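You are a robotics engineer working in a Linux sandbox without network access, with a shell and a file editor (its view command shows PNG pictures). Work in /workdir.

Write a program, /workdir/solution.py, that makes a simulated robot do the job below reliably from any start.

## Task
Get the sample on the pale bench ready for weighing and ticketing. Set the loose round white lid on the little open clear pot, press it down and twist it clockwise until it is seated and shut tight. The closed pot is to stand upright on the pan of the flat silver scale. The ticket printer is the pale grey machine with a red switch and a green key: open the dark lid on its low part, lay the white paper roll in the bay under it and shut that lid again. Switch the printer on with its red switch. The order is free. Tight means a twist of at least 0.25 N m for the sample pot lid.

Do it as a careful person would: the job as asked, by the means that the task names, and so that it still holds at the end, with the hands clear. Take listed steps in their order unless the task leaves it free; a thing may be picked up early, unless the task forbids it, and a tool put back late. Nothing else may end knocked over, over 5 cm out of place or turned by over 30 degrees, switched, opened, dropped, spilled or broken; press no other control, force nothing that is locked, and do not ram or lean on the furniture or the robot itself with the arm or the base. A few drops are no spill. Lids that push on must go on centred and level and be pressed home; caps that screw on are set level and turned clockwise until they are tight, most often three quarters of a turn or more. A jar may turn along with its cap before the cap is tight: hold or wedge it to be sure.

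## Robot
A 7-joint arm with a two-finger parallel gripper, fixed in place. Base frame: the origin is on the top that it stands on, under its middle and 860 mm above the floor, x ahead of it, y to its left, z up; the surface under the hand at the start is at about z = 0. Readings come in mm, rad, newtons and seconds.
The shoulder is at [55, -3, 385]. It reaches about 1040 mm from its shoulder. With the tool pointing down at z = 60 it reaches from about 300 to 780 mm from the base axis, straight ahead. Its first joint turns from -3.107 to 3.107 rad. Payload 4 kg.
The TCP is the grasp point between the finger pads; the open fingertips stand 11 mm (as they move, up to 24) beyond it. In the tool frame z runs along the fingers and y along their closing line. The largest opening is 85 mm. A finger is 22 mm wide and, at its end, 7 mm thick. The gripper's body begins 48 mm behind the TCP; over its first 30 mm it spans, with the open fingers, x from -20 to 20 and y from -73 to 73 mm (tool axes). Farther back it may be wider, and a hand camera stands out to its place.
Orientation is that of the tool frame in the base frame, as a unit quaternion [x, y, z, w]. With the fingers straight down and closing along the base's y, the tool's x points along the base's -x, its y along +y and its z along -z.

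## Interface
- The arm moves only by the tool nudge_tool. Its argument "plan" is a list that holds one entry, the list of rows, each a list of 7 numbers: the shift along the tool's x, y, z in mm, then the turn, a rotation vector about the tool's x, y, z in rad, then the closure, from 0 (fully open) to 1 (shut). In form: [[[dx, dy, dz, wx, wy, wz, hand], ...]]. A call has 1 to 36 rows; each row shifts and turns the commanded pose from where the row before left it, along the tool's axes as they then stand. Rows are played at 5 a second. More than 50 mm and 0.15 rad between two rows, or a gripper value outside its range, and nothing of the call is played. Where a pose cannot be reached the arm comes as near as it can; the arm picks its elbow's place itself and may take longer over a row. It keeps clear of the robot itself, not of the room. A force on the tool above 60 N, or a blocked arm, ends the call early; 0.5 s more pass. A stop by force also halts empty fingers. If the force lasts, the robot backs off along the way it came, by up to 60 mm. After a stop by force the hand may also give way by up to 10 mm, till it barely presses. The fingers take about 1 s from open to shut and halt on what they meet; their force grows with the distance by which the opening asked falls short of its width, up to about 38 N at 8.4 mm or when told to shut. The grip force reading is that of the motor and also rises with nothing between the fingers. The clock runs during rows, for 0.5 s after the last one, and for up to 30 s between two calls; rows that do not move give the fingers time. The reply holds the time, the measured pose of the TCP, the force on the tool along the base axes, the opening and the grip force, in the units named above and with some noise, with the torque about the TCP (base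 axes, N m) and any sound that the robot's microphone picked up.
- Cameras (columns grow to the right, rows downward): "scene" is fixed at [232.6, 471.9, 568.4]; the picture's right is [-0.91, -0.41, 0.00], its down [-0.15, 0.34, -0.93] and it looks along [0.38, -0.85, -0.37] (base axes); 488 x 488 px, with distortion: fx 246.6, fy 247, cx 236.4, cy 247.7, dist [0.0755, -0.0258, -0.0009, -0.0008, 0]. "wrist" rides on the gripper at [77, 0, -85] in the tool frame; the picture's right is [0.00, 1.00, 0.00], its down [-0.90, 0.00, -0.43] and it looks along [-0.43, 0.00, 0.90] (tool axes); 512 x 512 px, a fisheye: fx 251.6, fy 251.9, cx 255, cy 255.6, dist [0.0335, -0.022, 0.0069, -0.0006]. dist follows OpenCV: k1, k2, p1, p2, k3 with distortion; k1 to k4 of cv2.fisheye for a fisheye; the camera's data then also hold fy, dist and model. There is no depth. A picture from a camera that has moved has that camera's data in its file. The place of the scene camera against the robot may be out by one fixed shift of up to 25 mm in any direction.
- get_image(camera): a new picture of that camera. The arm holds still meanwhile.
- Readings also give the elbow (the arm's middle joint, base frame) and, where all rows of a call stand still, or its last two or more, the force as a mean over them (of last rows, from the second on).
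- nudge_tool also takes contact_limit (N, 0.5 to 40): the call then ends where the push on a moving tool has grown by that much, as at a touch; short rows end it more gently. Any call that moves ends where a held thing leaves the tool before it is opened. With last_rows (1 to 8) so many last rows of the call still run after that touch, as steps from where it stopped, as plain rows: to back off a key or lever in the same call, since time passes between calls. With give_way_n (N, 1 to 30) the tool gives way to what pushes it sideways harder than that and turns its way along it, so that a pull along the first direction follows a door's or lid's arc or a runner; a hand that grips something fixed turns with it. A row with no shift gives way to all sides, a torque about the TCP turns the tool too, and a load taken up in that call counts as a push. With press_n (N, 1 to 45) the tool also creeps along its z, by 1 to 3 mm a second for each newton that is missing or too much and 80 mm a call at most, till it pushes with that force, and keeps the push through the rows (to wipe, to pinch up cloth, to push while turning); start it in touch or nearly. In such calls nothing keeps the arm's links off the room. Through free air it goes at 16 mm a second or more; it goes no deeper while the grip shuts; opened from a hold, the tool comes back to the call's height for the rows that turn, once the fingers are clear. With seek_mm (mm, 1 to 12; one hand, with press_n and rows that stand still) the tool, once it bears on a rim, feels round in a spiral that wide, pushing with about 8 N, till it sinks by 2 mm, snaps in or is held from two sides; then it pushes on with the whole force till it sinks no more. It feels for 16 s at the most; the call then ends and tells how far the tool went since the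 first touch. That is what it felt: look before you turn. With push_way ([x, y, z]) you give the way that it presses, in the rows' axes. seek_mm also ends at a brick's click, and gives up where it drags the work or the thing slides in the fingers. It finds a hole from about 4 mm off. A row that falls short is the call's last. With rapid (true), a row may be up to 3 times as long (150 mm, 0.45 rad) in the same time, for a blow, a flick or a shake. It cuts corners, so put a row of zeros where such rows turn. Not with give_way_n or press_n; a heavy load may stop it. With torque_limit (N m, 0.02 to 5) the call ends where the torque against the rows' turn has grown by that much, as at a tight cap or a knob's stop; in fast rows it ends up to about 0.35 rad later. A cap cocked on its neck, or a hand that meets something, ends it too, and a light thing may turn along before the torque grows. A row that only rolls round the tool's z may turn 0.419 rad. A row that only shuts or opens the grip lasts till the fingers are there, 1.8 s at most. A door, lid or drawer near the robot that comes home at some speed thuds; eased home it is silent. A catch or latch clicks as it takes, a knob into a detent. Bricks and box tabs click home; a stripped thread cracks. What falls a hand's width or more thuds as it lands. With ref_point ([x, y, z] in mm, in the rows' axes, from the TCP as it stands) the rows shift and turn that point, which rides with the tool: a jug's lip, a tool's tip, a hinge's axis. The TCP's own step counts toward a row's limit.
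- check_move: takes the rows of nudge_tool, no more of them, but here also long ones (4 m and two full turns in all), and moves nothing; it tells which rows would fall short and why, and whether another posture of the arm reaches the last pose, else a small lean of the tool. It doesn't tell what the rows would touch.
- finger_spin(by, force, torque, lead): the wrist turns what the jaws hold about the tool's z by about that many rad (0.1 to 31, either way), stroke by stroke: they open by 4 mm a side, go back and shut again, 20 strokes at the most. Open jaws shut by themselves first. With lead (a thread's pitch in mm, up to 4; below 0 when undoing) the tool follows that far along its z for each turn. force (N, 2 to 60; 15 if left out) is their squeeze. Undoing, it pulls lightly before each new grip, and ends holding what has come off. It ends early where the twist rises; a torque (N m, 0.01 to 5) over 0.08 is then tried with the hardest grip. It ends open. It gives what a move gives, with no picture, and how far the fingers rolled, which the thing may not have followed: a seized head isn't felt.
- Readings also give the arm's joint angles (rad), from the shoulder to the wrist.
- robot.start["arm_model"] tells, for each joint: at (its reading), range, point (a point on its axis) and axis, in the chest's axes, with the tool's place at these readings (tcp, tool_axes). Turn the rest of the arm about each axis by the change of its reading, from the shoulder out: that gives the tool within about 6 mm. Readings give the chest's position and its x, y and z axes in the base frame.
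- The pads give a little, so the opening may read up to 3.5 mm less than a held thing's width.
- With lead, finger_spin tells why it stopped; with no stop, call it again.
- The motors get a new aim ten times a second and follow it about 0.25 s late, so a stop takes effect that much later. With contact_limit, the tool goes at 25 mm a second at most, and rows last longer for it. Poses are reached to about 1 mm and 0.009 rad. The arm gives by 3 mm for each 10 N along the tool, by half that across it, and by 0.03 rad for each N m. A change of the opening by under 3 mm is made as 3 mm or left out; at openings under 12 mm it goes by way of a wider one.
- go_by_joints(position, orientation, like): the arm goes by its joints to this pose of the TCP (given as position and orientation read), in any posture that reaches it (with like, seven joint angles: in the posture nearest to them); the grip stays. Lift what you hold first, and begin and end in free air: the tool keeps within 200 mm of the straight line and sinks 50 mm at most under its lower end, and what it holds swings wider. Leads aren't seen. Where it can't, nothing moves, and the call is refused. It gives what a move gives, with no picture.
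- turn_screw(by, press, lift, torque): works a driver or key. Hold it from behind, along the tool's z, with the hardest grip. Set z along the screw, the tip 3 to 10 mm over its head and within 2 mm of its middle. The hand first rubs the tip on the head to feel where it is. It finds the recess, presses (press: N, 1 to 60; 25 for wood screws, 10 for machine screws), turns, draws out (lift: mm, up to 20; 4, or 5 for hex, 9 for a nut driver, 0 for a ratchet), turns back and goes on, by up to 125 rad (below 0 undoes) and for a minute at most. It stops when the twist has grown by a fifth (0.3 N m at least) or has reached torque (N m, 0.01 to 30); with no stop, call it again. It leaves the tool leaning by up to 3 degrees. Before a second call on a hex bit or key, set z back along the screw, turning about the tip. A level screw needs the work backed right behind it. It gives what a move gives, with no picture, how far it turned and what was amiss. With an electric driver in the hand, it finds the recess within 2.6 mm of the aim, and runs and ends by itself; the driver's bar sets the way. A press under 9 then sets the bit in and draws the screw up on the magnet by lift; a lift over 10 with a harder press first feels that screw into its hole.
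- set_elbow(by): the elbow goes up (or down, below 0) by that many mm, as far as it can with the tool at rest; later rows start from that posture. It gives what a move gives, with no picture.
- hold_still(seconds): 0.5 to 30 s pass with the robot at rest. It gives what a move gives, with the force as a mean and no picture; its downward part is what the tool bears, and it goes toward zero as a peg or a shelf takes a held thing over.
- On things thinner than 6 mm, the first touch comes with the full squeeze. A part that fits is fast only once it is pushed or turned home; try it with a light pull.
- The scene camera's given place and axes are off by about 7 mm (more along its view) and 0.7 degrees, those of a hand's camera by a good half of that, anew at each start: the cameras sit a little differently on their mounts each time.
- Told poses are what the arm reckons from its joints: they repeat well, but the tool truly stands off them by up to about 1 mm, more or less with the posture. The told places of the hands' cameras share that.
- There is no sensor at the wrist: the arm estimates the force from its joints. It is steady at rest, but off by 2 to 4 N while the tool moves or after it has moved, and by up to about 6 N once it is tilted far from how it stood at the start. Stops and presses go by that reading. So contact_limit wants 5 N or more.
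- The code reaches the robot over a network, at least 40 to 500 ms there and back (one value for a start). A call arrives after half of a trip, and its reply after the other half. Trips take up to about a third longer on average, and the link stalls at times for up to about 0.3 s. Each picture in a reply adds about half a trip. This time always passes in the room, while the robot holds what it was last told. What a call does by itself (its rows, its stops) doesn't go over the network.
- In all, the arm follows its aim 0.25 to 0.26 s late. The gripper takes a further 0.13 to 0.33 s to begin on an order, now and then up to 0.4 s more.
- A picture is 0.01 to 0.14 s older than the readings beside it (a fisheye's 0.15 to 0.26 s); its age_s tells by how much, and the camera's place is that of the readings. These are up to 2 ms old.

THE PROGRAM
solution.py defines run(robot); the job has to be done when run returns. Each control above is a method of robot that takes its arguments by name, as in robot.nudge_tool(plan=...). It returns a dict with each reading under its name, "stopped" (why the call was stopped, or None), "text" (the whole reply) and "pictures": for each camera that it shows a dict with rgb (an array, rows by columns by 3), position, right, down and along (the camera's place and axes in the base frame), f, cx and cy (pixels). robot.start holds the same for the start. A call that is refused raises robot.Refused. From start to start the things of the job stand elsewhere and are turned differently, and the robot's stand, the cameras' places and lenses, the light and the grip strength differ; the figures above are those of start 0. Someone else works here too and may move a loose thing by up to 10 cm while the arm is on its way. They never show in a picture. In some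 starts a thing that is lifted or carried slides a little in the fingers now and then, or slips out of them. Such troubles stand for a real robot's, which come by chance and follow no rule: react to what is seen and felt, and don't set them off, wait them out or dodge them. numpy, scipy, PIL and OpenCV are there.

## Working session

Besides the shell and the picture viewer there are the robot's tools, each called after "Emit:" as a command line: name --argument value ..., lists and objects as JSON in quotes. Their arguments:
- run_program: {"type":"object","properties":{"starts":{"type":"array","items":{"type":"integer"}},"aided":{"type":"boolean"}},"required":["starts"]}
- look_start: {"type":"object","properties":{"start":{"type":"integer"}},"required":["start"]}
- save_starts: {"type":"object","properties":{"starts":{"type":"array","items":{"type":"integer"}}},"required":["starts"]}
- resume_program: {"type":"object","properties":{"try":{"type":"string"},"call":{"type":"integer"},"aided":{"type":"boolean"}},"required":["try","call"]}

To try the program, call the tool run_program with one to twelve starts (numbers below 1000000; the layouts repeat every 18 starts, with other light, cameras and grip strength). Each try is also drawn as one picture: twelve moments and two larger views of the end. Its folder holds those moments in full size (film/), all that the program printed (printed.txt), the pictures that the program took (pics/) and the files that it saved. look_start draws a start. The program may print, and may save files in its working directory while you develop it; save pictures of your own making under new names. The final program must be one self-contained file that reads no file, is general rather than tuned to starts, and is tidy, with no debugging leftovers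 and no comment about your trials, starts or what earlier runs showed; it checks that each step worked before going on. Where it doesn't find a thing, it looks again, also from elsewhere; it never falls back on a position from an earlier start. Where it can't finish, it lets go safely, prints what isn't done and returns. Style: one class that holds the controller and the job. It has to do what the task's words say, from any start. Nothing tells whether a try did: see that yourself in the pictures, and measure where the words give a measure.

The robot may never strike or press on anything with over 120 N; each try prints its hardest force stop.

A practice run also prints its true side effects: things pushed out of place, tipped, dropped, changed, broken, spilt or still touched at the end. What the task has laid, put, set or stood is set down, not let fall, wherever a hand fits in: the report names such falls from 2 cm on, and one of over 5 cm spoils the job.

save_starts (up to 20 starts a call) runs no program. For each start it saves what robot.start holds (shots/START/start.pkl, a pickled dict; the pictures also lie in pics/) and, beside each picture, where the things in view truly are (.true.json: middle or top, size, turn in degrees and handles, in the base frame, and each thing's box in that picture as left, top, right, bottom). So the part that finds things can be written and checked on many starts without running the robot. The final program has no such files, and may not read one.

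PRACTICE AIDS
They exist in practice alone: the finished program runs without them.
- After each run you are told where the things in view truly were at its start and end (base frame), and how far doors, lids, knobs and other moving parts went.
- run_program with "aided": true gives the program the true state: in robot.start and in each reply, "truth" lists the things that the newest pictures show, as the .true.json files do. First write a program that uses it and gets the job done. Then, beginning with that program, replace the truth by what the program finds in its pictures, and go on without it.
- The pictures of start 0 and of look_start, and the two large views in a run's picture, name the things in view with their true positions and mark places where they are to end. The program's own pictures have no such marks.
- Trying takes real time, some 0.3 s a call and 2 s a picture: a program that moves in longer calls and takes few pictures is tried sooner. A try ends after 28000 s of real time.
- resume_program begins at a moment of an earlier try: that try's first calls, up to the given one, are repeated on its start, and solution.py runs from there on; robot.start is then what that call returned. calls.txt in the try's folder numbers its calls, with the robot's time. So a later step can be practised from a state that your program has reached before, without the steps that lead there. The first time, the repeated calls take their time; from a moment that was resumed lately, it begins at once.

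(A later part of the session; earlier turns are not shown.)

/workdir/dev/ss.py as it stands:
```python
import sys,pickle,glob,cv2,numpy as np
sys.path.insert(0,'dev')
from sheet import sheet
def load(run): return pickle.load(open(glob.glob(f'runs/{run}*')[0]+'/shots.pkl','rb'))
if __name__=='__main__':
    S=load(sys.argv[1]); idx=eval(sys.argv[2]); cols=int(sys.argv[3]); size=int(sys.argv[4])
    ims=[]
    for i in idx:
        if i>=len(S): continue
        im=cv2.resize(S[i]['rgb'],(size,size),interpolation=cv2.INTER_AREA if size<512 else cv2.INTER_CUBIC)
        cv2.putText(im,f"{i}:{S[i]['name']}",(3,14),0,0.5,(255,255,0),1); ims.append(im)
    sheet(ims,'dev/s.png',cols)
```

```bash
cd /workdir; cat src/e_things.py
```

```text
def lid_outline(eye, base=0.0):
    return ring(LID_RADIUS, base + LID_HEIGHT)


def closed_outline(eye):
    return lid_outline(eye, CLOSED_HEIGHT - LID_HEIGHT)


def pot_outline(eye):
    return inverted(cylinder(eye, POT_RADIUS, 0.0, POT_HEIGHT, True))


def roll_outline(eye):
    """The bright mantle of the roll, lying along x, and the dark core in the end that shows."""
    axes, half = turn(AHEAD * np.pi / 2), ROLL_LENGTH / 2
    outline = placed(cylinder(eye @ axes, ROLL_RADIUS, -half, half, False), (0.0, axes))
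    return np.vstack([outline, core_outline(eye, 16)]) if abs(eye[0]) - half > 0.25 * np.hypot(*eye[1:]) else outline


def core_outline(eye, count=48):
    return placed(inverted(ring(CORE_RADIUS, ROLL_LENGTH / 2 * np.sign(eye[0]), count)), (0.0, turn(AHEAD * np.pi / 2)))


def scale_outline(eye):
    top = [(x, y, PAN[2]) for x, y in ((83.5, -95), (83.5, 95), (70, 108.5), (-70, 108.5), (-83.5, 95), (-83.5, -95), (-70, -108.5), (70, -108.5))]
    display = [(x, y, PAN[2]) for x, y in ((-30, 74), (30, 74), (30, 97), (-30, 97))]
    button = placed(ring(8.5, PAN[2], 16), (np.array([-55.0, 86.0, 1.0]), np.eye(3)))
    return np.vstack([inverted(patch(top))[::2], patch(display), inverted(button)])


def flap_outline(eye, degrees=0.0):
    """The printer's dark lid with its tab, opened by so many degrees."""
    axes = turn(ACROSS * degrees * DEG)
    corners = ((-62.5, 1.5), (65, 1.5), (65, 117), (25, 117), (25, 145), (-25, 145), (-25, 117), (-62.5, 117))
    return placed(slab((eye - HINGE) @ axes, corners, -2.5, 2.5), (HINGE, axes))


def front_outline(eye):
    """The printer's display, scanner window and ticket tray."""
    frames = [patch([(80, 134.5, low), (172, 134.5, low), (172, 134.5, high), (80, 134.5, high)]) for low, high in ((130.5, 174), (14, 103))]
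    return np.vstack(frames + [slab(eye, ((-43, 133), (48, 133), (48, 165), (-43, 165)), 33, 36)])


Look = namedtuple("Look", "outline rest height cell tile yaws surety channel signed", defaults=("grey", True))
Sighting = namedtuple("Sighting", "merit pose")
LOOKS = {"lid": Look(lid_outline, 0.0, LID_HEIGHT, 2.5, 0.6, [0], 0.5),
         "closed pot": Look(closed_outline, 0.0, CLOSED_HEIGHT, 2.5, 0.6, [0], 0.5),
         "pot on the pan": Look(closed_outline, PAN[2], CLOSED_HEIGHT, 2.0, 0.2, [0], 0.24, signed=False),
         "pot": Look(pot_outline, 0.0, POT_HEIGHT / 2, 2.5, 0.3, [0], 0.3, "warmth"),
         "roll": Look(roll_outline, ROLL_RADIUS, 0.0, 3.0, 0.5, range(0, 180, 10), 0.27),
         "scale": Look(scale_outline, 0.0, PAN[2], 5.0, 3.0, range(0, 360, 5), 0.35),
         "printer": Look(flap_outline, 0.0, HINGE[2], 5.0, 3.0, range(0, 360, 5), 0.45)}


def colour(view, points):
    """The median colour at some points."""
    return np.median(sample(view["rgb"], project(view, points)), axis=0)


def end_in_sight(view, roll):
    eye = (view["eye"] - roll[0]) @ roll[1]
    return abs(eye[0]) - ROLL_LENGTH / 2 > 0.2 * np.hypot(*eye[1:])


def core_shows(view, roll):
    """Whether the near end of a supposed roll has a dark brown core."""
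    core = placed(core_outline((view["eye"] - roll[0]) @ roll[1]), roll)[:, :3]
    inside = colour(view, (core + core.mean(0)) / 2) / (colour(view, roll[0][None]) + 1)
    return inside.mean() < 0.6 and inside[0] > 1.1 * inside[2]


def coloured_like(name, view, pose):
    """Whether a small thing at this pose has pale ground round it and is white or, the open pot, greyer than that ground."""
    if name in ("scale", "printer", "pot on the pan"):
        return True
    ground = sample(view["rgb"], project(view, pose[0] * [1, 1, 0] + ring(60.0, 0.0)[:, :3]))
    own = colour(view, pose[0] + ring(12.0, ROLL_RADIUS if name == "roll" else LOOKS[name].height)[:, :3]) / (np.median(ground, axis=0) + 1)
    least, most = (0.55, 1.05) if name == "pot" else (1.0, 2.0)
    return np.percentile(ground.mean(1), 40) > 0.6 * view["pale"] and least < own.mean() < most and np.ptp(own) < 0.15


def sightings(name, view, centre, span):
    """The places within a square of the bench where a view shows a thing, the likeliest first."""
    look = LOOKS[name]
    count = int(np.ceil(span / (look.tile * view["eye"][2])))
    steps = (np.arange(count) - (count - 1) / 2) * span / count
    found = [scan(view, look, np.array([centre[0] + x, centre[1] + y, look.rest]), span / count) for x, y in product(steps, steps)]
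    found = [(score, pose) for score, pose in found if score > look.surety and coloured_like(name, view, pose)]
    results = []
    for score, pose in sorted(found, key=lambda item: -item[0])[:4]:
        reach = max(2.5, 2 * look.cell * view["f"] / np.linalg.norm(pose[0] - view["eye"]))
        pose, support = fit(view, look.outline, pose, (6, 6, 0, 0, 0, 0.1 * (len(look.yaws) > 1)), reach, look.channel, look.signed)
        if score * support > look.surety and (name != "roll" or not end_in_sight(view, pose) or core_shows(view, pose)):
            results.append(Sighting(score * support, pose))
    return sorted(results, key=lambda sighting: -sighting.merit)


def find(name, view, near):
    """The pose of a thing that should be close to a given pose, or None."""
    return next((sighting.pose for sighting in sightings(name, view, near[0], 280)), None)


def agreed_place(name, views):
    """The best sighting of a thing in views of the whole bench, or None; a small thing needs a second sign."""
    found = [(view, sighting) for view in views for sighting in sightings(name, view, view["eye"], 1100)]
    for view, (_, pose) in sorted(found, key=lambda item: -item[1].merit):
        backed = any(other is not view and np.linalg.norm(sighting.pose[0] - pose[0]) < 30 for other, sighting in found)
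        if name == "roll":
            backed = core_shows(view, pose) and (backed or end_in_sight(view, pose))
        if backed or name in ("scale", "printer"):
            return pose
    return None


def mount_error(views, tops):
    """The change of the camera's mount that brings several sightings of the lid's top together, and the misfit in pixels."""
    def misfits(guess):
        top = np.append(guess[6:], LID_HEIGHT)
        parts = [guess[:3] / 2.5, guess[3:6] / (0.3 * DEG)]
        for view, seen in zip(views, tops):
            eye, axes = shifted((view["eye"], view["axes"]), guess[:6])
            parts.append((project(dict(view, eye=eye, axes=axes), top) - project(view, seen)) / 0.4)
            parts.append([(np.linalg.norm(top - eye) - np.linalg.norm(seen - view["eye"])) / 1.2])
        return np.concatenate(parts)

    result = least_squares(misfits, np.append(np.zeros(6), tops[0][:2]), x_scale=[1, 1, 1, 0.01, 0.01, 0.01, 1, 1])
    return result.x[:6], 0.4 * np.abs(result.fun[6:]).max()


def flap_angle(view, pose):
    """How many degrees the printer's lid stands open."""
    eye = (view["eye"] - pose[0]) @ pose[1]

    def contrast(degrees):
        pixels, normals = seen_edges(view, placed(flap_outline(eye, degrees), pose))
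        gaps, heights = nearest_steps(view["grey"], pixels, normals, 1.5)
        return np.mean(np.minimum(heights, 0.2) * np.exp(-gaps ** 2 / 4) * sample(view["clear"], pixels))

    return max(np.arange(-2.0, 110.0), key=contrast)


def printer_near(view, pose):
    """The printer's pose close to a given one, and how well it suits the picture."""
    slack = (8, 8, 0, 0, 0, 0.05)
    pose, _ = fit(view, front_outline, pose, slack, 10.0)
    angle = flap_angle(view, pose)
    pose, support = fit(view, lambda eye: np.vstack([front_outline(eye), flap_outline(eye, angle)]), pose, slack, 4.0)
    return Sighting(support, pose)


def on_printer(pose, xs, ys, zs):
    return pose[0] + np.array(list(product(xs, ys, zs)), float) @ pose[1].T


def roll_in_bay(view, printer):
    """Whether the open bay, which is shaded when empty, holds something as bright as its rim."""
    rim = colour(view, on_printer(printer, range(-40, 41, 10), [115], [106])).mean()
    return max(colour(view, on_printer(printer, range(-20, 21, 5), [y], [80])).mean() for y in (45, 55, 65)) > 0.93 * rim


def display_lit(view, printer):
    """Whether green letters show on the printer's display."""
    red, green, blue = sample(view["rgb"], project(view, on_printer(printer, range(90, 163, 2), [134.5], range(138, 167, 2)))).T
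    return np.mean(green - (red + blue) / 2 > 30) > 0.1
```

```bash
cd /workdir; cat src/m_motion.py; cat dev/aidedbase.py dev/aidedrun.py dev/vis.py
```

```text
class Job:
    def __init__(self, robot):
        self.robot = robot
        self.reading = robot.start
        model = robot.start["arm_model"]
        joints = np.array(model["point"]) + robot.start["chest position"]
        self.shoulder = np.array([joints[0, 0], joints[0, 1], joints[1, 2]])
        self.upper_arm = np.linalg.norm(joints[3] - joints[1])
        self.forearm = np.linalg.norm(joints[5] - joints[3])
        self.hand_length = np.linalg.norm(np.array(model["tcp"]) - model["point"][5])
        self.reach = (255.0, self.upper_arm + self.forearm - 10.0)
        self.opening = OPEN
        self.aim = None
        self.heard = ""
        self.take(robot.start)
        self.mount = np.zeros(6)
        self.sweep = 1 if self.bearing(self.position) > 0 else -1
        self.survey_radii = cycle((470.0, 560.0, 380.0))
        self.places = {}
        self.held = None
        self.view = None
        self.loaded = False
        self.bay_tilt = 0.0

    # ------------------------------------------------------------------ moving

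    def take(self, reply):
        self.reading = reply
        self.position = np.array(reply["position"], float)
        self.axes = Rotation.from_quat(reply["orientation"]).as_matrix()
        self.width = reply["width"]
        self.heard += str(reply.get("heard") or "")
        return reply

    def wrist(self, position, axes):
        """The wrist's centre, from the shoulder."""
        return position - self.hand_length * axes[:, 2] - self.shoulder

    def bearing(self, position):
        return direction(position[:2] - self.shoulder[:2])

    def postures(self, position, axes):
        """The joint angles for a pose with the elbow straight up and the wrist folded either way, the usual way first."""
        wrist = self.wrist(position, axes)
        span = np.linalg.norm(wrist)
        bend = np.arccos(np.clip((span ** 2 - self.upper_arm ** 2 - self.forearm ** 2) / (2 * self.upper_arm * self.forearm), -1, 1))
        lift = np.arccos(wrist[2] / span) - np.arctan2(self.forearm * np.sin(bend), self.upper_arm + self.forearm * np.cos(bend))
        hand = (turn(UP * direction(wrist)) @ turn(AHEAD * (lift + bend))).T @ axes @ turn(UP * np.pi)
        roll, pitch = direction(hand[:, 2]), np.arccos(np.clip(hand[2, 2], -1, 1))
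        twist = direction((turn(UP * roll) @ turn(AHEAD * pitch)).T @ hand[:, 0])
        return [np.array([direction(wrist), lift, 0.0, bend, wrap(fold - roll), pitch * np.cos(fold), wrap(fold - twist)])
                for fold in ((0.0, np.pi) if abs(roll) < 2.2 else (np.pi, 0.0))]

    def reachable(self, position, axes, margin=0.0):
        joints = self.postures(position, axes)[0]
        span = np.linalg.norm(self.wrist(position, axes))
        return self.reach[0] + margin <= span <= self.reach[1] - margin and abs(joints[5]) < 1.95 and strain(joints) < 2.6

    def into_reach(self, position, axes):
        """The nearest position at this height that the wrist can serve."""
        wrist = self.wrist(position, axes)
        near, far = np.sqrt(np.maximum(np.square(self.reach) - wrist[2] ** 2, 150.0 ** 2))
        out = np.hypot(*wrist[:2])
        return position + heading(direction(wrist)) * (np.clip(out, near, far) - out)

    def play(self, rows, **limits):
        """Plays rows of shifts and turns at the present opening; returns why they stopped, if they did."""
        rows = [[*map(float, row), float(1 - self.opening / OPEN)] for row in rows]
        for first in range(0, len(rows), 36):
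            reply = self.take(self.robot.nudge_tool(plan=[rows[first:first + 36]], **limits))
            if reply["stopped"]:
                break
        if reply["stopped"] or "press_n" in limits:
            self.aim = None
        if self.held and (self.width < self.held["width"] - 3 or "left the tool" in (reply["stopped"] or "")):
            name = self.held["name"]
            if self.width < self.held["width"] - 1.5:
                self.note_held_place()
                self.held = None
            raise RuntimeError(f"the {name} slipped out of the fingers")
        return reply["stopped"]

    def follow(self, poses, step=35.0, **limits):
        """Moves in straight lines through the poses; returns why it stopped, if it did."""
        position, axes = self.aim or (self.position, self.axes)
        rows = []
        for goal, goal_axes in poses:
            spin = Rotation.from_matrix(axes.T @ goal_axes).as_rotvec()
            count = max(1, int(np.ceil(max(np.linalg.norm(goal - position) / step, np.linalg.norm(spin) / 0.14))))
            for i in range(count):
                rows.append([*(axes @ turn(spin * i / count)).T @ (goal - position) / count, *spin / count])
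            position, axes = goal, goal_axes
        self.aim = (position, axes)
        return self.play(rows, **limits)

    def off_aim(self, position, axes):
        """The distance from a pose, with a turn counted at 150 mm from its axis."""
        spin = Rotation.from_matrix(self.axes.T @ axes).magnitude()
        return max(np.linalg.norm(self.position - position), 150 * spin)

    def move(self, position, axes=None, step=35.0, within=2.0):
        """A straight move through free air, corrected by the readings."""
        axes = (self.aim or (None, self.axes))[1] if axes is None else axes
        for _ in range(3):
            stopped = self.follow([(position, axes)], step)
            if not stopped and self.off_aim(position, axes) < within:
                break
            self.aim = None
        return self.off_aim(position, axes) < 4.0

    def swing(self, position, axes, step=45.0):
        """Moves round the robot to a pose, turning the wrist the way that avoids its stop."""
        def polar(p, r, twist_now):
            yaw, lean = yaw_and_lean(r)
            wrist_bearing = direction(self.wrist(p, r)) + twist_now
            offset = p - self.shoulder
            return np.array([direction(offset), np.hypot(*offset[:2]), p[2], wrist_bearing + wrap(yaw - wrist_bearing), *lean])

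        roll, pitch, twist = self.reading["joint angles"][4:]
        start = polar(*(self.aim or (self.position, self.axes)), twist + roll * np.cos(pitch))
        end = polar(position, axes, 0.0)
        change = np.abs(end - start)
        count = int(max(np.hypot(change[0] * max(start[1], end[1]), np.hypot(*change[1:3])) / step,
                        np.linalg.norm(change[3:]) / 0.13)) + 1
        poses = []
        for s in np.linspace(start, end, count + 1)[1:-1]:
            between = tool_axes(s[3], s[4:])
            point = self.shoulder * [1, 1, 0] + s[1] * heading(s[0]) + s[2] * UP
            poses.append((self.into_reach(point, between), between))
        return self.follow(poses + [(position, axes)], step=48.0)

    def straighten(self, position, axes):
        """Brings the arm back to a plain posture at this pose if its elbow has drifted or its wrist is near a stop."""
        line = unit(self.wrist(self.position, self.axes))
        elbow = np.array(self.reading["elbow"]) - self.shoulder
        elbow -= line * (elbow @ line)
        if np.linalg.norm(elbow) > 60 and unit(elbow) @ unit(UP - line * line[2]) < np.cos(25 * DEG):
            self.take(self.robot.set_elbow(by=400))
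            self.aim = None
        usual, other = self.postures(position, axes)
        serving = [usual, other] if strain(other) < 2.6 else [usual]
        if all(np.abs(self.reading["joint angles"] - joints).max() > 1.2 for joints in serving):
            lift = UP * max(0.0, (OVER_BENCH if self.held else OVER_PRINTER + 50) - min(position[2], self.position[2]))
            self.follow([(self.into_reach(self.position + lift, self.axes), self.axes)])
            position = self.into_reach(position + lift, axes)
            with suppress(self.robot.Refused):
                self.take(self.robot.go_by_joints(position=position.tolist(), like=self.postures(position, axes)[0].tolist(),
                                                  orientation=Rotation.from_matrix(axes).as_quat().tolist()))
            self.aim = None

    def travel(self, position, axes, height):
        """Goes to a pose by way of a clear height."""
        if self.position[2] < height - 5:
            self.follow([(self.into_reach(self.position + UP * (height - self.position[2]), self.axes), self.axes)])
        self.straighten(self.position, self.axes)
        above = self.into_reach(position + UP * max(0.0, height - position[2]), axes)
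        self.swing(above, axes)
        self.straighten(above, axes)
        check(self.move(position, axes), "the arm fell short of its goal")

    def grip(self, opening):
        self.opening = opening
        self.play([STILL] * 4)
        return self.width

    def touch(self, position, force=6.0, step=2.5):
        """Moves slowly toward a position; true if something was met on the way."""
        axes = (self.aim or (None, self.axes))[1]
        return bool(self.follow([(position, axes)], step, contact_limit=force))

import pickle,sys,traceback
class DevJob(Job):
    def __init__(s,robot):
        s.truth={}; s.shots=[]
        Job.__init__(s,robot)
        if hasattr(robot,'_g'): return
        g=robot._g=robot.go_by_joints
        def gj(**k):
            print('JUMP',sys._getframe(4).f_code.co_name,np.round(s.reading['joint angles'],1),np.round(k['like'],1))
            try: return g(**k)
            except robot.Refused: print('refused'); raise
        robot.go_by_joints=gj
    def take(s,rep):
        for x in rep.get('truth') or []: s.truth[x['name']]=x
        if rep.get('stopped') and 'changed by as much' not in rep['stopped'] and 'torque grew' not in rep['stopped'] and sys._getframe(2).f_code.co_name!='tighten_lid': print('STOP',[sys._getframe(k).f_code.co_name for k in (3,4)],rep['stopped'][:70],np.round(rep['position']),rep['width'])
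        return Job.take(s,rep)
    def look(s):
        s.play([STILL])
        rep=s.robot.get_image(camera='wrist'); pic=rep['pictures']['wrist']
        for x in rep.get('truth') or []: s.truth[x['name']]=x
        d={k:v for k,v in pic.items() if k in('rgb','position','right','down','along','f','fy','cx','cy','dist','model','age_s')}
        f=sys._getframe(1); tag=f.f_code.co_name
        if tag=='approach': tag=f.f_locals['name']
        d.update(tool=(s.position,s.axes),name=tag,by=f.f_back.f_code.co_name,truth=dict(s.truth),width=s.width,mount=s.mount.copy(),seen=[x['name'] for x in rep.get('truth') or []]); s.shots.append(d)
        s.view=make_view(d,s.mount); return s.view
    def true(s,name):
        T=s.truth
        if name=='printer':
            t=T['ticket roll lid']; a=direction(t['axis']); o=np.array(t['pivot'])-60*heading(a); o[2]=0
            return o,turn(UP*a)
        t=T[{'pot':'sample pot','lid':'sample pot lid','closed pot':'sample pot','roll':'ticket roll','scale':'check scale'}[name]]
        c=np.array(t['centre'],float)
        if name!='roll': c[2]=round(c[2]-t['size'][2]/2)
        return c,None
    def audit(s,what,name,tol):
        with suppress(KeyError):
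            if name not in s.places: print('MISS',what,name); return
            e=s.places[name][0]-s.true(name)[0]
            if np.abs(e).max()>tol: print('ERR',what,name,np.round(e,1))
    def survey(s,*names):
        Job.survey(s,*names)
        for n in names: s.audit('survey',n,20)
    def approach(s,name,*a):
        r=Job.approach(s,name,*a); s.audit('close',name,1.8); return r
    def look_at_printer(s):
        r=Job.look_at_printer(s); s.audit('close','printer',2.5); return r
    def rel(s):
        with suppress(KeyError):
            a,b=s.truth['sample pot'],s.truth['sample pot lid']; return int((b['yaw']-a['yaw'])%360),int(a['yaw'])
    def move(s,position,axes=None,step=35.0,within=2.0):
        ok=Job.move(s,position,axes,step,within)
        if not ok: print('SHORT',[sys._getframe(k).f_code.co_name for k in (1,2)],np.round(s.position-position),s.reading['joint angles'])
        return ok
def run(robot):
    j=DevJob(robot)
    try:
        j.work(); 
    except Exception as e: print('FAIL',traceback.format_exc()[-500:])
    pickle.dump(j.shots,open('shots.pkl','wb'))
import sys,glob; sys.path.insert(0,'dev')
from ss import load; from sheet import sheet
for f in sorted(glob.glob('src/[a-l]_*.py')): exec(open(f).read())
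np.set_printoptions(precision=2,suppress=True,linewidth=170)
def mkview(s,mount=np.zeros(6)):
    v=make_view(s,mount); v['raw']=s['rgb']; return v
def draw(view,outline,pose,im=None,z=3,col=(255,0,0)):
    if im is None: im=cv2.resize(view['raw'],None,fx=z,fy=z,interpolation=cv2.INTER_CUBIC)
    px,n=seen_edges(view,placed(outline,pose))
    for p,q in zip(px,n):
        p=(p+0.5)*z-0.5; cv2.circle(im,(int(round(p[0])),int(round(p[1]))),1,col,-1)
    return im
def true_printer(s):
    t=s['truth']['ticket roll lid']; u=unit(t['axis']); a=direction(u); a=np.round(a/(np.pi/4))*np.pi/4 if abs(wrap(a,np.pi/4))<0.01 else a
    o=np.array(t['pivot'])-60*heading(a); o[2]=0
    return o,turn(UP*a)
def ortho(v,o,eu,ev,ur,vr,res=0.5,grid=20):
    u=np.arange(ur[0],ur[1],res); w=np.arange(vr[1],vr[0],-res)
    X=np.asarray(o)+u[None,:,None]*np.asarray(eu)+w[:,None,None]*np.asarray(ev)
    m=project(v,X).astype(np.float32)
    im=cv2.remap(v['raw'],m[...,0],m[...,1],cv2.INTER_CUBIC)
    if grid:
        for g in range(int(np.ceil(ur[0]/grid))*grid,int(ur[1]),grid):
            x=int(round((g-ur[0])/res)); im[::6,x]=(255,0,0); cv2.putText(im,str(g),(x-8,10),0,0.33,(0,255,255),1)
        for g in range(int(np.ceil((vr[0]+1)/grid))*grid,int(vr[1]),grid):
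            y=int(round((vr[1]-g)/res)); im[y,::6]=(255,0,0); cv2.putText(im,str(g),(0,y+3),0,0.33,(0,255,255),1)
    return im
import pickle
MOUNT=pickle.load(open('dev/mounts.pkl','rb'))
def truth(s,name):
    if name=='printer': return true_printer(s)
    t=s['truth'][{'pot':'sample pot','lid':'sample pot lid','closed pot':'sample pot','roll':'ticket roll','scale':'check scale'}[name]]
    c=np.array(t['centre'],float)
    if name=='roll': return c,turn(UP*t['yaw']*DEG)
    c[2]=round(c[2]-t['size'][2]/2)
    return c,turn(UP*(t['yaw']*DEG+np.pi)) if name=='scale' else np.eye(3)

def crop(v,p,name,half=70):
    look=LOOKS[name]; c=p[0]; px=project(v,c+UP*look.height); d=np.linalg.norm(v['eye']-c)
    h=half*250/d; M=np.float32([[h/100,0,px[0]-h],[0,h/100,px[1]-h]])
    im=cv2.warpAffine(v['raw'],M,(200,200),flags=cv2.INTER_CUBIC|cv2.WARP_INVERSE_MAP)
    for q in project(v,placed(look.outline((v['eye']-c)@p[1]),p)[::2,:3]):
        q=((q-px+h)*100/h).round().astype(int)
        if 0<=q.min() and q.max()<200: im[q[1],q[0]]=(255,0,0)
    return im
```

```bash
cd /workdir; cat src/p_job.py
```

```text
    # ------------------------------------------------------------------ looking

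    def look(self):
        self.play([STILL])
        picture = self.robot.get_image(camera="wrist")["pictures"]["wrist"]
        self.view = make_view(dict(picture, width=self.width), self.mount)
        return self.view

    def survey(self, *names):
        """Sweeps the camera over the whole bench, on another track each time, and notes where these things are."""
        side = self.sweep = -self.sweep
        radius, views = next(self.survey_radii), []
        for bearing in side * np.arange(-105, 71, 35) * DEG:
            self.travel(self.shoulder * [1, 1, 0] + radius * heading(bearing) + 340 * UP, leaning(bearing + side * np.pi / 2, 25 * DEG), 340)
            views.append(self.look())
        for name in names:
            found = agreed_place(name, views)
            if found:
                self.places[name] = found

    def place_of(self, name):
        if name not in self.places:
            self.survey(name)
        check(name in self.places, f"the {name} was not found")
        return self.places[name]

    def calibrate(self):
        """Looks at the lid from several sides and works out how the camera really sits on its mount."""
        if not self.places:
            self.survey("printer", "scale", "roll", "lid", "pot")
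        views, tops = [], []
        for twist, lean, offset in ((2.2, (0.0, 0.0), (50, 0, 110)), (1.0, (-0.2, 0.3), (90, 30, 220)), (0.0, (0.3, 0.0), (20, 20, 130)),
                                    (-1.0, (0.1, -0.35), (30, -30, 110)), (-2.2, (0.0, 0.0), (50, 0, 60))):
            top = self.place_of("lid")[0] + UP * LID_HEIGHT
            axes = turn(UP * self.bearing(top)) @ tool_axes(twist, lean)
            self.travel(self.into_reach(top - axes @ offset, axes), axes, OVER_BENCH)
            found = find("lid", self.look(), self.places["lid"])
            if found:
                self.places["lid"] = found
                views.append(self.view)
                tops.append(fit(self.view, lid_outline, found, (10, 10, 10, 0, 0, 0), 4.0)[0][0] + UP * LID_HEIGHT)
        if not views:
            del self.places["lid"]
        check(len(views) >= 4, "the lid could not be made out from all sides")
        change, misfit = mount_error(views, tops)
        check(misfit < 1.5, "the views of the lid do not agree")
        self.mount += change

    def approach(self, name, grasp_of, offset=(40, 0, 95)):
        """Goes to just short of a thing and finds it anew from there; returns the tool's pose for it."""
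        for _ in range(4):
            before = self.place_of(name)
            position, axes, _ = grasp_of(before)
            for farther in (0.0, 140.0):
                station = self.into_reach(position - axes @ (offset + UP * farther), axes)
                self.travel(station, axes, 0.0 if self.held else OVER_BENCH)
                found = find(name, self.look(), before)
                if found:
                    break
            if not found:
                del self.places[name]
                check(not self.held, f"the {name} is no longer where it was")
                continue
            self.places[name] = found
            if np.linalg.norm(found[0] - before[0]) < 25:
                return grasp_of(found)
        raise RuntimeError(f"the {name} could not be made out from close by")

    # ------------------------------------------------------------------ handling

    def pick(self, name, grasp, width):
        """Grips a thing; returns its pose in the tool's frame."""
        position, axes, self.opening = grasp
        check(self.move(position - axes[:, 2] * 60, axes), f"the arm fell short of the {name}")
        check(not self.touch(position, 8.0, 5.0), f"the fingers met something on the way to the {name}")
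        check(abs(self.grip(0.0) - width + 0.5) < 3.0, f"the fingers missed the {name}")
        print("grip", name, self.width, self.reading["gripper_force"], end="; ")
        self.held = {"name": name, "width": self.width, "height": position[2]}
        centre, own_axes = self.places[name]
        return (centre - position) @ axes * [1, 0, 1], axes.T @ own_axes

    def let_go(self, opening=OPEN):
        self.note_held_place()
        self.held = None
        self.grip(opening)

    def note_held_place(self):
        if self.held:
            centre, own_axes = self.places[self.held["name"]]
            self.places[self.held["name"]] = (np.array([*self.position[:2], centre[2]]), own_axes)

    def set_down(self, position):
        """Lowers what is held until it rests, about at this position of the tool, and leaves it there."""
        self.move(position + UP * 6)
        check(self.touch(position - UP * 6, 6.0, 1.5), "nothing was felt under the thing being set down")
        self.let_go()
        self.move(self.position - self.axes[:, 2] * 70)

    def back_off(self):
        """After a setback, sets down what is held and takes the hand clear."""
        try:
            if self.over_printer():
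                self.move(self.into_reach(self.position + UP * max(20.0, 175 - self.position[2]), self.axes), step=15.0)
                origin, frame = self.places["printer"]
                self.move(self.into_reach(origin + frame @ (0, 290, self.position[2]), self.axes))
            if self.held:
                self.touch(self.position * [1, 1, 0] + UP * (self.held["height"] - 4), 6.0, 4.0)
        except (RuntimeError, self.robot.Refused) as trouble:
            print(f"While backing off: {trouble}.")
        self.let_go(OPEN if self.width > 30 else self.opening)
        if self.position[2] < OVER_BENCH:
            self.move(self.into_reach(self.position - self.axes[:, 2] * 70, self.axes))
        self.grip(OPEN)

    def over_printer(self):
        if "printer" not in self.places:
            return False
        origin, frame = self.places["printer"]
        x, y, _ = (self.position - origin) @ frame
        return -100 < x < 220 and -70 < y < 175

    def hand_fits(self, position, axes, opening):
        """Whether the hand at this pose keeps off the bench and off the things that are known to stand beside it."""
        points = hand_points(opening) @ axes.T + position
        for name in BULK.keys() & self.places.keys():
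            origin, frame = self.places[name]
            local = (points - origin) @ frame
            struck = any(np.all((local > np.subtract(low, 7)) & (local < np.add(high, 7)), axis=1).any() for low, high in BULK[name])
            if struck and np.hypot(*(position - origin)[:2]) > 20:
                return False
        return points[:, 2].min() > 2

    # ------------------------------------------------------------------ the printer

    def fingertip_path(self, points, tip, attitudes, what):
        """Poses that lead a point of the hand through points of the printer's frame, at the first bearing and tilt that serves."""
        origin, frame = self.places["printer"]
        for (bearing, tilt), roll in product(attitudes, (0, 25, -25, 50, -50)):
            axes = frame @ leaning(bearing * DEG, tilt * DEG)
            path = [(origin + frame @ point - axes @ tip, axes @ turn(UP * roll * DEG)) for point in points]
            if all(self.reachable(*pose) for pose in path):
                return path
        raise RuntimeError(f"{what} is out of reach")

    def look_at_printer(self):
        """Finds the printer anew; returns how many degrees its lid stands open."""
        for bearing, distance in ((-65, 160), (-45, 200), (-90, 230)):
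            self.place_of("printer")
            self.opening = OPEN
            attitudes = sorted(product(range(-130, -19, 5), range(15, 56, 5)), key=lambda p: abs(p[0] - bearing) + 2 * abs(p[1] - 40))
            self.travel(*self.fingertip_path([(10, 90, 105)], (50, 0, distance), attitudes, "the printer")[0], OVER_PRINTER)
            view, known = self.look(), self.places["printer"]
            guesses = [known] + [sighting.pose for sighting in sightings("printer", view, known[0], 280)]
            support, pose = max((printer_near(view, guess) for guess in guesses), key=lambda sighting: sighting.merit)
            if support > 0.65:
                self.places["printer"] = pose
                return flap_angle(view, pose)
        del self.places["printer"]
        raise RuntimeError("the printer could not be made out from close by")

    def open_printer(self):
        """Lifts the lid by its tab with the shut fingertips and pushes it over its hinge."""
        for _ in range(3):
            angle = self.look_at_printer()
            if angle > 98:
                return
            first = max(angle - 15, 0)
            under = [(6, 170, 97), (6, 138, 97), (6, 138, 120)] if angle < 25 else [round_hinge(6, 175, first), round_hinge(6, 120, first)]
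            arc = [round_hinge(6, 120, a) for a in np.linspace(first + 15, 102, 7)]
            path = self.fingertip_path(under + arc + [(6, 60, 280)], (11, 0, 24), FROM_FRONT, "the printer's lid")
            self.opening = 0.0
            self.travel(*path[0], 0.0)
            self.follow(path[1:-1], 10.0)
            self.move(*path[-1])
        raise RuntimeError("the printer's lid does not open")

    def shut_printer(self, angle):
        """Reaches behind the lid from the side, draws it over and presses it home."""
        for _ in range(3):
            behind = max(angle + 18, 25)
            arc = [round_hinge(-40, 100, a) for a in np.linspace(behind, 15, 8)]
            points = [round_hinge(-110, 100, behind)] + arc + [(-40, 98, 114), (-50, 110, 200)]
            path = self.fingertip_path(points, (0, 0, 24), FROM_SIDE, "the printer's lid")
            self.opening = 0.0
            self.travel(*path[0], OVER_PRINTER)
            self.follow(path[1:-2], 12.0)
            self.touch(path[-2][0], 6.0, 2.0)
            self.move(*path[-1])
            angle = self.look_at_printer()
            if angle < 2:
                return
        raise RuntimeError("the printer's lid does not shut")

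    def bay_pose(self, tilt):
        """The tool's axes over the bay: camera away from the tall part, hand leaning clear of the open lid."""
        return self.places["printer"][1] @ turn(-ACROSS * (6 * DEG + tilt / 8)) @ turn(-AHEAD * tilt) @ tool_axes(np.pi)

    def roll_grasp(self, roll):
        """A shallow grip across the roll that will leave it about level in the bay; failing that, a grip on its ends."""
        origin, frame = self.places["printer"]
        tilts = [t for t in np.arange(0, 41, 2) * DEG if self.reachable(origin + frame @ (BAY + UP * 58), self.bay_pose(t), 3.0)]
        check(tilts, "the printer's bay is out of reach")
        choices = []
        for flip in (0.0, np.pi):
            along = turn(UP * (direction(roll[1][:, 0]) + flip))
            for pitch in np.arange(-12, 41, 2) * DEG:
                tilt = min(tilts, key=lambda t: t + 0.9 * abs(t - pitch) + 10 * max(abs(t - pitch) - 13 * DEG, 0))
                depth = tip_length(2 * ROLL_RADIUS) + 11 * abs(np.tan(pitch)) - 7.5 / np.cos(pitch)
                for cant in np.arange(-26, 27, 2) * DEG if abs(tilt - pitch) < 15 * DEG else ():
                    axes = along @ turn(ACROSS * cant) @ turn(AHEAD * pitch) @ tool_axes(0.0)
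                    cost = tilt + abs(tilt - pitch) + 3 * cant ** 2
                    choices.append((cost, tilt, roll[0] - axes[:, 2] * depth, axes, 64.0 if abs(cant) > 0.2 else 72.0))
            for cant in np.arange(-60, 61, 5) * DEG:
                choices.append((9 + abs(cant), None, roll[0], along @ turn(ACROSS * cant) @ tool_axes(np.pi / 2), OPEN))
        for _, self.bay_tilt, position, axes, opening in sorted(choices, key=lambda choice: choice[0]):
            if self.reachable(position, axes, 3.0) and self.hand_fits(position, axes, opening):
                return position, axes, opening
        raise RuntimeError("the hand cannot get at the roll")

    def bring_roll_out(self, grasp):
        """Takes an awkwardly lying roll by its ends to the free bench before the printer."""
        self.pick("roll", grasp, ROLL_LENGTH)
        origin, frame = self.places["printer"]
        spot = self.into_reach(origin + frame @ (10, 330, ROLL_RADIUS), tool_axes(0.0))
        self.move(grasp[0] + UP * 5)
        self.move(spot + UP * 6, step=25.0)
        self.set_down(spot)

    def roll_in_hand(self, gripped):
        """Checks by its core that the roll has not sagged since it was gripped; returns its pose in the tool's frame."""
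        view, roll = self.look(), (self.position + self.axes @ gripped[0], self.axes @ gripped[1])
        if not end_in_sight(view, roll):
            return gripped
        seen, support = fit(view, core_outline, roll, (8, 3, 5, 0, 0, 0), 20.0)
        slide = (seen[0] - roll[0]) @ roll[1]
        print("held", np.round(slide, 1), round(support, 2), end="; ")
        check(support > 0.5 and abs(slide[0]) < 15 and abs(slide[2]) < 6, "the roll has slid in the fingers")
        return shifted(gripped, [slide[0], 0, 0, 0, 0, 0])

    def lay_roll(self):
        """Carries the roll low to the printer's front, lifts it over the wall and lowers it into the bay."""
        grasp = self.approach("roll", self.roll_grasp)
        if self.bay_tilt is None:
            self.bring_roll_out(grasp)
            grasp = self.approach("roll", self.roll_grasp)
            check(self.bay_tilt is not None, "the roll still lies awkwardly")
        in_hand = self.pick("roll", grasp, 2 * ROLL_RADIUS)
        origin, frame = self.places["printer"]
        over_bay = self.bay_pose(self.bay_tilt)

        def roll_at(*point):
            return origin + frame @ point - over_bay @ in_hand[0], over_bay

        self.move(self.into_reach(grasp[0] + UP * 44, grasp[1]))
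        self.travel(self.into_reach(*roll_at(10, 310, 70)), over_bay, 0.0)
        in_hand = self.roll_in_hand(in_hand)
        clear = 113 + ROLL_RADIUS + ROLL_LENGTH / 2 * abs((over_bay @ in_hand[1])[2, 0])
        bottom = roll_at(*BAY)[0] * [1, 1, 0] + UP * (90 + 16 * np.sin(self.bay_tilt))
        over = roll_at(*BAY[:2], clear)
        self.follow([roll_at(BAY[0], 200, clear), roll_at(BAY[0], 80, clear), over, over, (bottom + UP * 28, over_bay)], 32.0)
        self.touch(bottom - UP * 4, 6.0, 3.0)
        print("bay", np.round(self.bay_tilt / DEG), np.round((self.position - origin) @ frame, 1), round(bottom[2], 1))
        check(self.position[2] < bottom[2] + 10, "the roll met the bay's rim")
        self.move(self.position + UP * 1.0)
        self.let_go(2 * ROLL_RADIUS + 4.5)
        self.move(self.position + UP * 100 + frame[:, 1] * 3, step=15.0)

    def load_printer(self):
        if not self.loaded:
            self.open_printer()
            if not roll_in_bay(self.view, self.places["printer"]):
                self.lay_roll()
        angle = self.look_at_printer()
        self.loaded = self.loaded or (angle > 98 and roll_in_bay(self.view, self.places["printer"]))
        check(self.loaded, "the roll does not lie in the open bay")
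        if angle >= 2:
            self.shut_printer(angle)

    def switch_on(self):
        """Presses the upper end of the red rocker until the display lights."""
        for force in (6.0, 8.0, 10.0, None):
            self.look_at_printer()
            if display_lit(self.view, self.places["printer"]):
                return
            check(force, "the printer's display stays dark")
            points = [SWITCH + (-20, 50, 20), SWITCH + AHEAD * 12, SWITCH - AHEAD * 6]
            path = self.fingertip_path(points, (11, 0, 24), FROM_FRONT, "the switch")
            self.opening = 0.0
            self.travel(*path[0], 0.0)
            self.move(*path[1], within=1.0)
            self.touch(path[2][0], force, 1.5)
            self.follow(path[1::-1])

    # ------------------------------------------------------------------ the pot

    def upright_grasp(self, pose, height, twists=(0.0, 0.8, -0.8, 1.6)):
        """Fingers down over a round thing and clear of its neighbours, leaning only as far as the arm's reach asks."""
        position = pose[0] + UP * height
        bearing = self.bearing(position)
        for lean in sorted(np.arange(-30, 41, 5) * DEG, key=abs):
            choices = [tool_axes(bearing + twist, lean * heading(bearing)) for twist in twists]
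            choices = [axes for axes in choices if self.reachable(position, axes)]
            if choices:
                return position, max(choices, key=lambda axes: self.hand_fits(position, axes, 72.0)), 72.0
        raise RuntimeError("the place is out of reach")

    def roomy(self, position, margin=0.0):
        """Whether the upright hand can twist freely here, with its wrist well bent."""
        return 340 + margin < np.hypot(*(position - self.shoulder)[:2]) < self.reach[1] - 40 - margin

    def shift_pot(self):
        """Brings the open pot along the bench toward its lid, to where the hand can twist over it."""
        grasp = self.approach("pot", lambda pose: self.upright_grasp(pose, 34.0))
        way = (self.place_of("lid")[0] - grasp[0]) * [1, 1, 0]
        spots = [grasp[0] + unit(way) * d for d in np.arange(0, max(1, np.linalg.norm(way) - 90), 5)]
        self.pick("pot", grasp, 2 * POT_RADIUS)
        self.move(grasp[0] + UP * 6)
        self.set_down(next((spot for spot in spots if self.roomy(spot, 25.0)), spots[-1]))

    def seat_lid(self, in_hand):
        """Lowers the held lid on to the pot, and a little to each side while it meets the rim; true if it went over the neck."""
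        over_neck = POT_HEIGHT - 6.0
        _, axes, _ = self.approach("pot", lambda pose: self.upright_grasp(pose, over_neck + in_hand[0][2], [2.3]), (62, 0, 14))
        position = self.places["pot"][0] + UP * over_neck - axes @ in_hand[0]
        self.move(position + UP * 14, axes)
        for aside in [0.0] + [1.2 * heading(a * DEG) for a in (0, 120, 240, 60, 180, 300)]:
            self.move(position + aside + UP * 10, within=0.6)
            if not self.touch(position + aside - UP * 4, 6.0, 1.5):
                break
            print("neck", np.round((self.position - position) @ axes, 1), end=" ")
            if self.position[2] < position[2] + 3:
                return True
        self.move(position + UP * 16)
        return False

    def screw_on_lid(self):
        """Sets the lid on the pot and turns it down under a light push."""
        grasp = self.approach("lid", lambda pose: self.upright_grasp(pose, tip_length(2 * LID_RADIUS) + 2.5, (2.3, 1.5, 0.7, 0.0)))
        in_hand = self.pick("lid", grasp, 2 * LID_RADIUS)
        lifted = grasp[0] + UP * (POT_HEIGHT + 8)
        self.move(lifted)
        if not any(self.seat_lid(in_hand) for _ in range(2)):
            self.travel(lifted, grasp[1], 0.0)
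            raise RuntimeError("the lid does not go over the pot's neck")
        z = self.position[2]
        self.play([STILL] * 3 + [[0, 0, 0, 0, 0, 0.2]] * 24, press_n=22.0)
        print("turned", round(self.position[2] - z, 1), self.rel())
        self.let_go(72.0)
        del self.places["lid"], self.places["pot"]
        self.places["closed pot"] = (self.position * [1, 1, 0], np.eye(3))
        self.move(self.position + UP * 50)

    def tighten_lid(self):
        """Twists the lid with the nearly shut fingertips pressed on its top, which holds the pot fast on the bench."""
        opening = 6.0
        position, axes, _ = self.approach("closed pot", lambda pose: self.upright_grasp(pose, CLOSED_HEIGHT + tip_length(opening), [1.2]))
        self.opening = opening
        self.move(position + UP * 25, axes)
        self.move(position + UP * 8, within=0.8)
        check(self.touch(position - UP * 4, 6.0, 1.5), "the lid was not felt")
        self.play([STILL] * 4 + [[0, 0, 0, 0, 0, 0.15]] * 8, press_n=45.0)
        print("tight", np.round(self.position - position, 1), self.reading["force"][2], self.width, self.rel(), end=" ")
        seated = abs(self.position[2] - position[2]) < 3
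        tight = seated and any(self.takes_twist() for _ in range(3))
        print(self.rel())
        self.places["closed pot"] = (self.position * [1, 1, 0], np.eye(3))
        self.play([[0, 0, -15, 0, 0, 0]] * 3)
        self.move(self.places["closed pot"][0] + UP * OVER_BENCH)
        check(tight, "the lid did not take the full twist")

    def takes_twist(self):
        """Lets the twist die away under full pressure, then turns on; true if it grows to that of a tight lid."""
        self.play([STILL] * 10, press_n=45.0)
        print("probe", end=" ")
        return "torque" in (self.play([[0, 0, 0, 0, 0, 0.1]] * 3, torque_limit=TIGHT + 0.03) or "")

    def cap_pot(self):
        if not self.places.keys() & {"pot", "closed pot"}:
            self.survey("pot", "closed pot")
        if "closed pot" not in self.places:
            if not self.roomy(self.place_of("pot")[0]):
                self.shift_pot()
            self.screw_on_lid()
        self.tighten_lid()

    def look_at_scale(self, offset):
        """Finds the scale anew; returns the middle of its pan and the closed pot's pose on it, or None."""
        self.opening = OPEN
        self.approach("scale", lambda pose: self.upright_grasp(pose, 0.0), offset)
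        origin, frame = self.places["scale"]
        pan = origin + frame @ PAN
        return pan, next((sighting.pose for sighting in sightings("pot on the pan", self.view, pan, 130)), None)

    def weigh_pot(self):
        """Carries the closed pot low over the bench and stands it in the middle of the pan."""
        pan, standing = self.look_at_scale(SCALE_VIEWS[0])
        if standing:
            self.places["closed pot"] = standing
            grasp = self.upright_grasp(standing, 38.0)
        else:
            grasp = self.approach("closed pot", lambda pose: self.upright_grasp(pose, 38.0))
        self.pick("closed pot", grasp, 2 * LID_RADIUS)
        self.move(grasp[0] * [1, 1, 0] + UP * (PAN[2] + 50))
        self.move(pan + UP * 50, step=20.0)
        self.set_down(pan + UP * 38)
        for offset in SCALE_VIEWS:
            pan, standing = self.look_at_scale(offset)
            if standing and np.linalg.norm(standing[0] - pan) < 20:
                return
        raise RuntimeError("the closed pot does not stand in the middle of the pan")

    def attempt(self, step):
        """Runs a step, anew after each setback; true if it came through."""
        for _ in range(6):
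            try:
                step()
                return True
            except (RuntimeError, self.robot.Refused) as trouble:
                print(f"Setback: {trouble}.")
                self.back_off()
        return False

    def work(self):
        steps = {"the paper roll is not in the shut printer": self.load_printer,
                 "the printer is not switched on": self.switch_on,
                 "the pot is not shut tight": self.cap_pot,
                 "the closed pot is not on the scale": self.weigh_pot}
        self.attempt(self.calibrate)
        undone = [lack for lack, step in steps.items() if not self.attempt(step)]
        self.move(self.into_reach(self.position + UP * 120, self.axes))
        print("Not done: " + "; ".join(undone) + "." if undone else "The job is done.")
```

```bash
cd /workdir; ls runs | tail -20; cat runs/034_start24/printed.txt; echo; cat runs/034_start33/printed.txt; cat dev/ss.py dev/sheet.py dev/t7.py dev/t5.py dev/ed.py
```

```text
022_start26
023_start26
024_start26
025_start26
026_start26
027_start26
028_start26
028_start30
029_start26
030_start26
031_start26
032_start20
032_start25
032_start27
032_start35
033_start25
034_start22
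034_start24
034_start28
034_start33
Setback: the lid could not be made out from all sides.
Setback: the lid could not be made out from all sides.
Setback: the lid could not be made out from all sides.
Setback: the lid could not be made out from all sides.
Setback: the lid could not be made out from all sides.
Setback: the lid could not be made out from all sides.
Setback: the printer could not be made out from close by.
ERR close printer [-3.1  2.9  0. ]
JUMP look_at_printer [ 0.1  0.4  0.7  1.9 -0.1  0.3 -0.3] [-0.4  0.4  0.   1.9  0.8  0.4 -1.1]
Setback: the printer could not be made out from close by.
MISS survey printer
Setback: the printer was not found.
MISS survey printer
Setback: the printer was not found.
MISS survey printer
Setback: the printer was not found.
MISS survey printer
Setback: the printer was not found.
MISS survey printer
Setback: the printer was not found.
MISS survey printer
Setback: the printer was not found.
MISS survey printer
Setback: the printer was not found.
MISS survey printer
Setback: the printer was not found.
MISS survey printer
Setback: the printer was not found.
MISS survey printer
Setback: the printer was not found.
ERR close lid [ 0.6 -4.9  0. ]
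grip lid 50.8 34.3; ERR close pot [-0.4 -4.3  0. ]
neck [-0.   0.5 -6.3] neck [-0.6  1.9 -6.4] neck [ 1.  -0.  -6.1] neck [-0.3 -0.4 -6.2] neck [-0.3  0.5 -6.2] neck [ 0.4 -1.7 -6.2] neck [-1.   0.7 -6.3] ERR close pot [-0.4 -4.1  0. ]
neck [ 0.2  0.1 -6.3] neck [-0.8  1.3 -6.5] neck [ 0.6  1.3 -6.3] neck [-0.8 -0.6 -6.4] neck [ 0.2  1.4 -6.3] neck [ 0.  -1.  -6.4] neck [-1.   0.7 -6.1] Setback: the lid does not go over the pot's neck.
ERR close lid [ 0.4 -5.   0. ]
grip lid 50.8 33.3; ERR close pot [ 0.5 -3.9  0. ]
neck [-0.4  0.4 -6. ] neck [-0.8  1.2 -6.2] neck [ 1.2  1.  -6. ] neck [-0.6 -0.5 -6.3] neck [ 0.6  0.1 -0.3] turned -3.4 (43, -145)
ERR close closed pot [-3.6 -1.5  0. ]
tight [ 5.3 -2.3 -1.5] 46.4 0.3 (31, 168) probe (31, 164)
ERR close closed pot [-3.8  0.3  0. ]
grip closed pot 50.4 33.0; Not done: the paper roll is not in the shut printer; the printer is not switched on.

JUMP survey [-2.  -0.1 -1.7  1.7 -0.1  1.5 -2.8] [-0.1  0.   0.   1.7  0.   1.4 -3.1]
Setback: the lid could not be made out from all sides.
Setback: the lid could not be made out from all sides.
Setback: the lid could not be made out from all sides.
Setback: the lid could not be made out from all sides.
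Setback: the lid could not be made out from all sides.
Setback: the lid could not be made out from all sides.
Setback: the printer could not be made out from close by.
Setback: the printer could not be made out from close by.
Setback: the printer could not be made out from close by.
Setback: the printer could not be made out from close by.
Setback: the printer could not be made out from close by.
MISS survey printer
Setback: the printer was not found.
Setback: the printer could not be made out from close by.
Setback: the printer could not be made out from close by.
Setback: the printer could not be made out from close by.
Setback: the printer could not be made out from close by.
Setback: the printer could not be made out from close by.
Setback: the printer could not be made out from close by.
ERR close lid [-3.5  1.8  0. ]
grip lid 50.7 37.3; ERR close pot [-2.7 -0.4  0. ]
neck [-0.2  0.5 -5.5] neck [-1.6  1.4 -5.2] neck [ 0.9  0.6 -5.4] neck [ 0.  -0.9 -5.4] neck [-0.7  2.2 -5.3] neck [ 0.6  0.1 -5.2] neck [-1.7 -0.2 -5.3] ERR close pot [-2.8  2.   0. ]
neck [-0.5  0.  -4.6] neck [-0.3  1.2  0.4] turned -3.2 (158, 132)
ERR close closed pot [0.5 6.1 0. ]
tight [ 5.4  1.7 -0.2] 44.6 3.9 (149, 74) probe (147, 72)
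ERR close scale [ 5.6 -1.2  0. ]
ERR close closed pot [8.4 4.6 0. ]
grip closed pot 50.4 36.9; ERR close scale [ 5.2 -1.   0. ]
Not done: the paper roll is not in the shut printer; the printer is not switched on.
import sys,pickle,glob,cv2,numpy as np
sys.path.insert(0,'dev')
from sheet import sheet
def load(run): return pickle.load(open(glob.glob(f'runs/{run}*')[0]+'/shots.pkl','rb'))
if __name__=='__main__':
    S=load(sys.argv[1]); idx=eval(sys.argv[2]); cols=int(sys.argv[3]); size=int(sys.argv[4])
    ims=[]
    for i in idx:
        if i>=len(S): continue
        im=cv2.resize(S[i]['rgb'],(size,size),interpolation=cv2.INTER_AREA if size<512 else cv2.INTER_CUBIC)
        cv2.putText(im,f"{i}:{S[i]['name']}",(3,14),0,0.5,(255,255,0),1); ims.append(im)
    sheet(ims,'dev/s.png',cols)
import sys, pickle, numpy as np, cv2, glob
from PIL import Image
def sheet(ims,out,cols=3,size=None):
    if size: ims=[np.array(Image.fromarray(i).resize((size,int(size*i.shape[0]/i.shape[1])),Image.LANCZOS)) for i in ims]
    h=max(i.shape[0] for i in ims); w=max(i.shape[1] for i in ims)
    rows=(len(ims)+cols-1)//cols
    S=np.zeros((rows*h,cols*w,3),np.uint8)
    for k,i in enumerate(ims):
        if i.ndim==2: i=np.dstack([i]*3)
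        S[k//cols*h:k//cols*h+i.shape[0],k%cols*w:k%cols*w+i.shape[1]]=i
    Image.fromarray(S).save(out)
if __name__=='__main__':
    run=glob.glob(f'runs/{sys.argv[1]}_*')[0]
    fs=sorted(glob.glob(run+'/pics/*.png'))
    idx=eval(sys.argv[2]); cols=int(sys.argv[3]); size=int(sys.argv[4])
    crop=eval(sys.argv[5]) if len(sys.argv)>5 else None
    ims=[]
    for i in idx:
        if i>=len(fs): continue
        im=Image.open(fs[i]).convert('RGB')
        if crop: im=im.crop(crop)
        im=np.array(im.resize((size,int(size*im.size[1]/im.size[0])),Image.LANCZOS))
        cv2.putText(im,f'{i}:'+fs[i].split('/')[-1][:-4],(3,14),0,0.5,(255,255,0),1)
        ims.append(im)
    print(len(fs))
    sheet(ims,'dev/s.png',cols)
exec(open('dev/vis.py').read())
for name in sys.argv[1].split(','):
  out=[]
  for r in sys.argv[2:]:
    for s in load(r):
        if s['name']!=name: continue
        v=mkview(s,MOUNT.get(r,s.get('mount'))); T=truth(s,name); L=sightings(name,v,T[0]+(20,-13,0),280)
        if not L: out.append(r[9:]+' none'); continue
        m,p=L[0]; a=wrap(direction(p[1][:,0])-direction(T[1][:,0]),np.pi if name=='roll' else 2*np.pi)/DEG
        far=[round(x.merit*100) for x in L if np.linalg.norm(x.pose[0]-p[0])>10]
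        out.append('%s m%d %s %.1f %s'%(r[9:],m*100,((p[0]-T[0])@s['tool'][1]).round(1),a,far or ''))
  print(name,' | '.join(out))
exec(open('dev/vis.py').read())
rng=np.random.default_rng(0); acc={}
for r in ('021_start30','021_start19','021_start21','021_start23','021_start26','020_start13','020_start14'):
    out=[]
    for s in load(r):
        if s['name']!='look_at_printer': continue
        v=mkview(s,MOUNT[r]); T=truth(s,'printer'); a=s['truth']['ticket roll lid']['now']
        su,p,ang=printer_near(v,shifted(T,rng.normal(size=6)*[5,5,0,0,0,0.02]))
        c=T[0]+T[1]@(20,100,0); d=(p[0]+p[1]@(20,100,0)-c)@T[1]
        out.append('%d/%d s%d (%.1f %.1f %.1f)'%(ang,a,su*100,d[0],d[1],wrap(direction(p[1][:,0])-direction(T[1][:,0]))/DEG))
        eye=(v['eye']-T[0])@T[1]
        for nm,O in (('front',front_outline(eye)),('flap',flap_outline(eye,a))):
            if nm=='flap' and a>2: continue
            W=placed(O,T); px,n=seen_edges(v,W); g,h=nearest_steps(v['grey'],px,n,2.5); k=((project(v,W[:,:3]+W[:,6:])-px)*n).sum(1)
            for o,gg,hh,kk in zip(O,g,h,k):
                ax=np.abs(o[6:]).argmax(); acc.setdefault((nm,'xyz'[ax],round(o[ax],1),round(o[2]) if ax<2 and abs(o[5])<.5 else -1,int(np.sign(o[6+ax]))),[]).append((gg/kk*np.sign(o[6+ax]),hh))
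    print(r[4:],' | '.join(out[:5]))
for k,x in acc.items():
    x=np.array(x); print(k,len(x),np.percentile(x[:,0],[25,50,75]).round(1),np.median(x[:,1]).round(2))
class Ed:
    def __init__(s,f): s.f=f; s.s=open(f).read()
    def rep(s,a,b):
        assert a in s.s,a
        s.s=s.s.replace(a,b); open(s.f,'w').write(s.s)
    def between(s,a,b,new):
        i=s.s.index(a); k=s.s.index(b,i+1) if b else len(s.s)
        s.s=s.s[:i]+new+s.s[k:]; open(s.f,'w').write(s.s)
```

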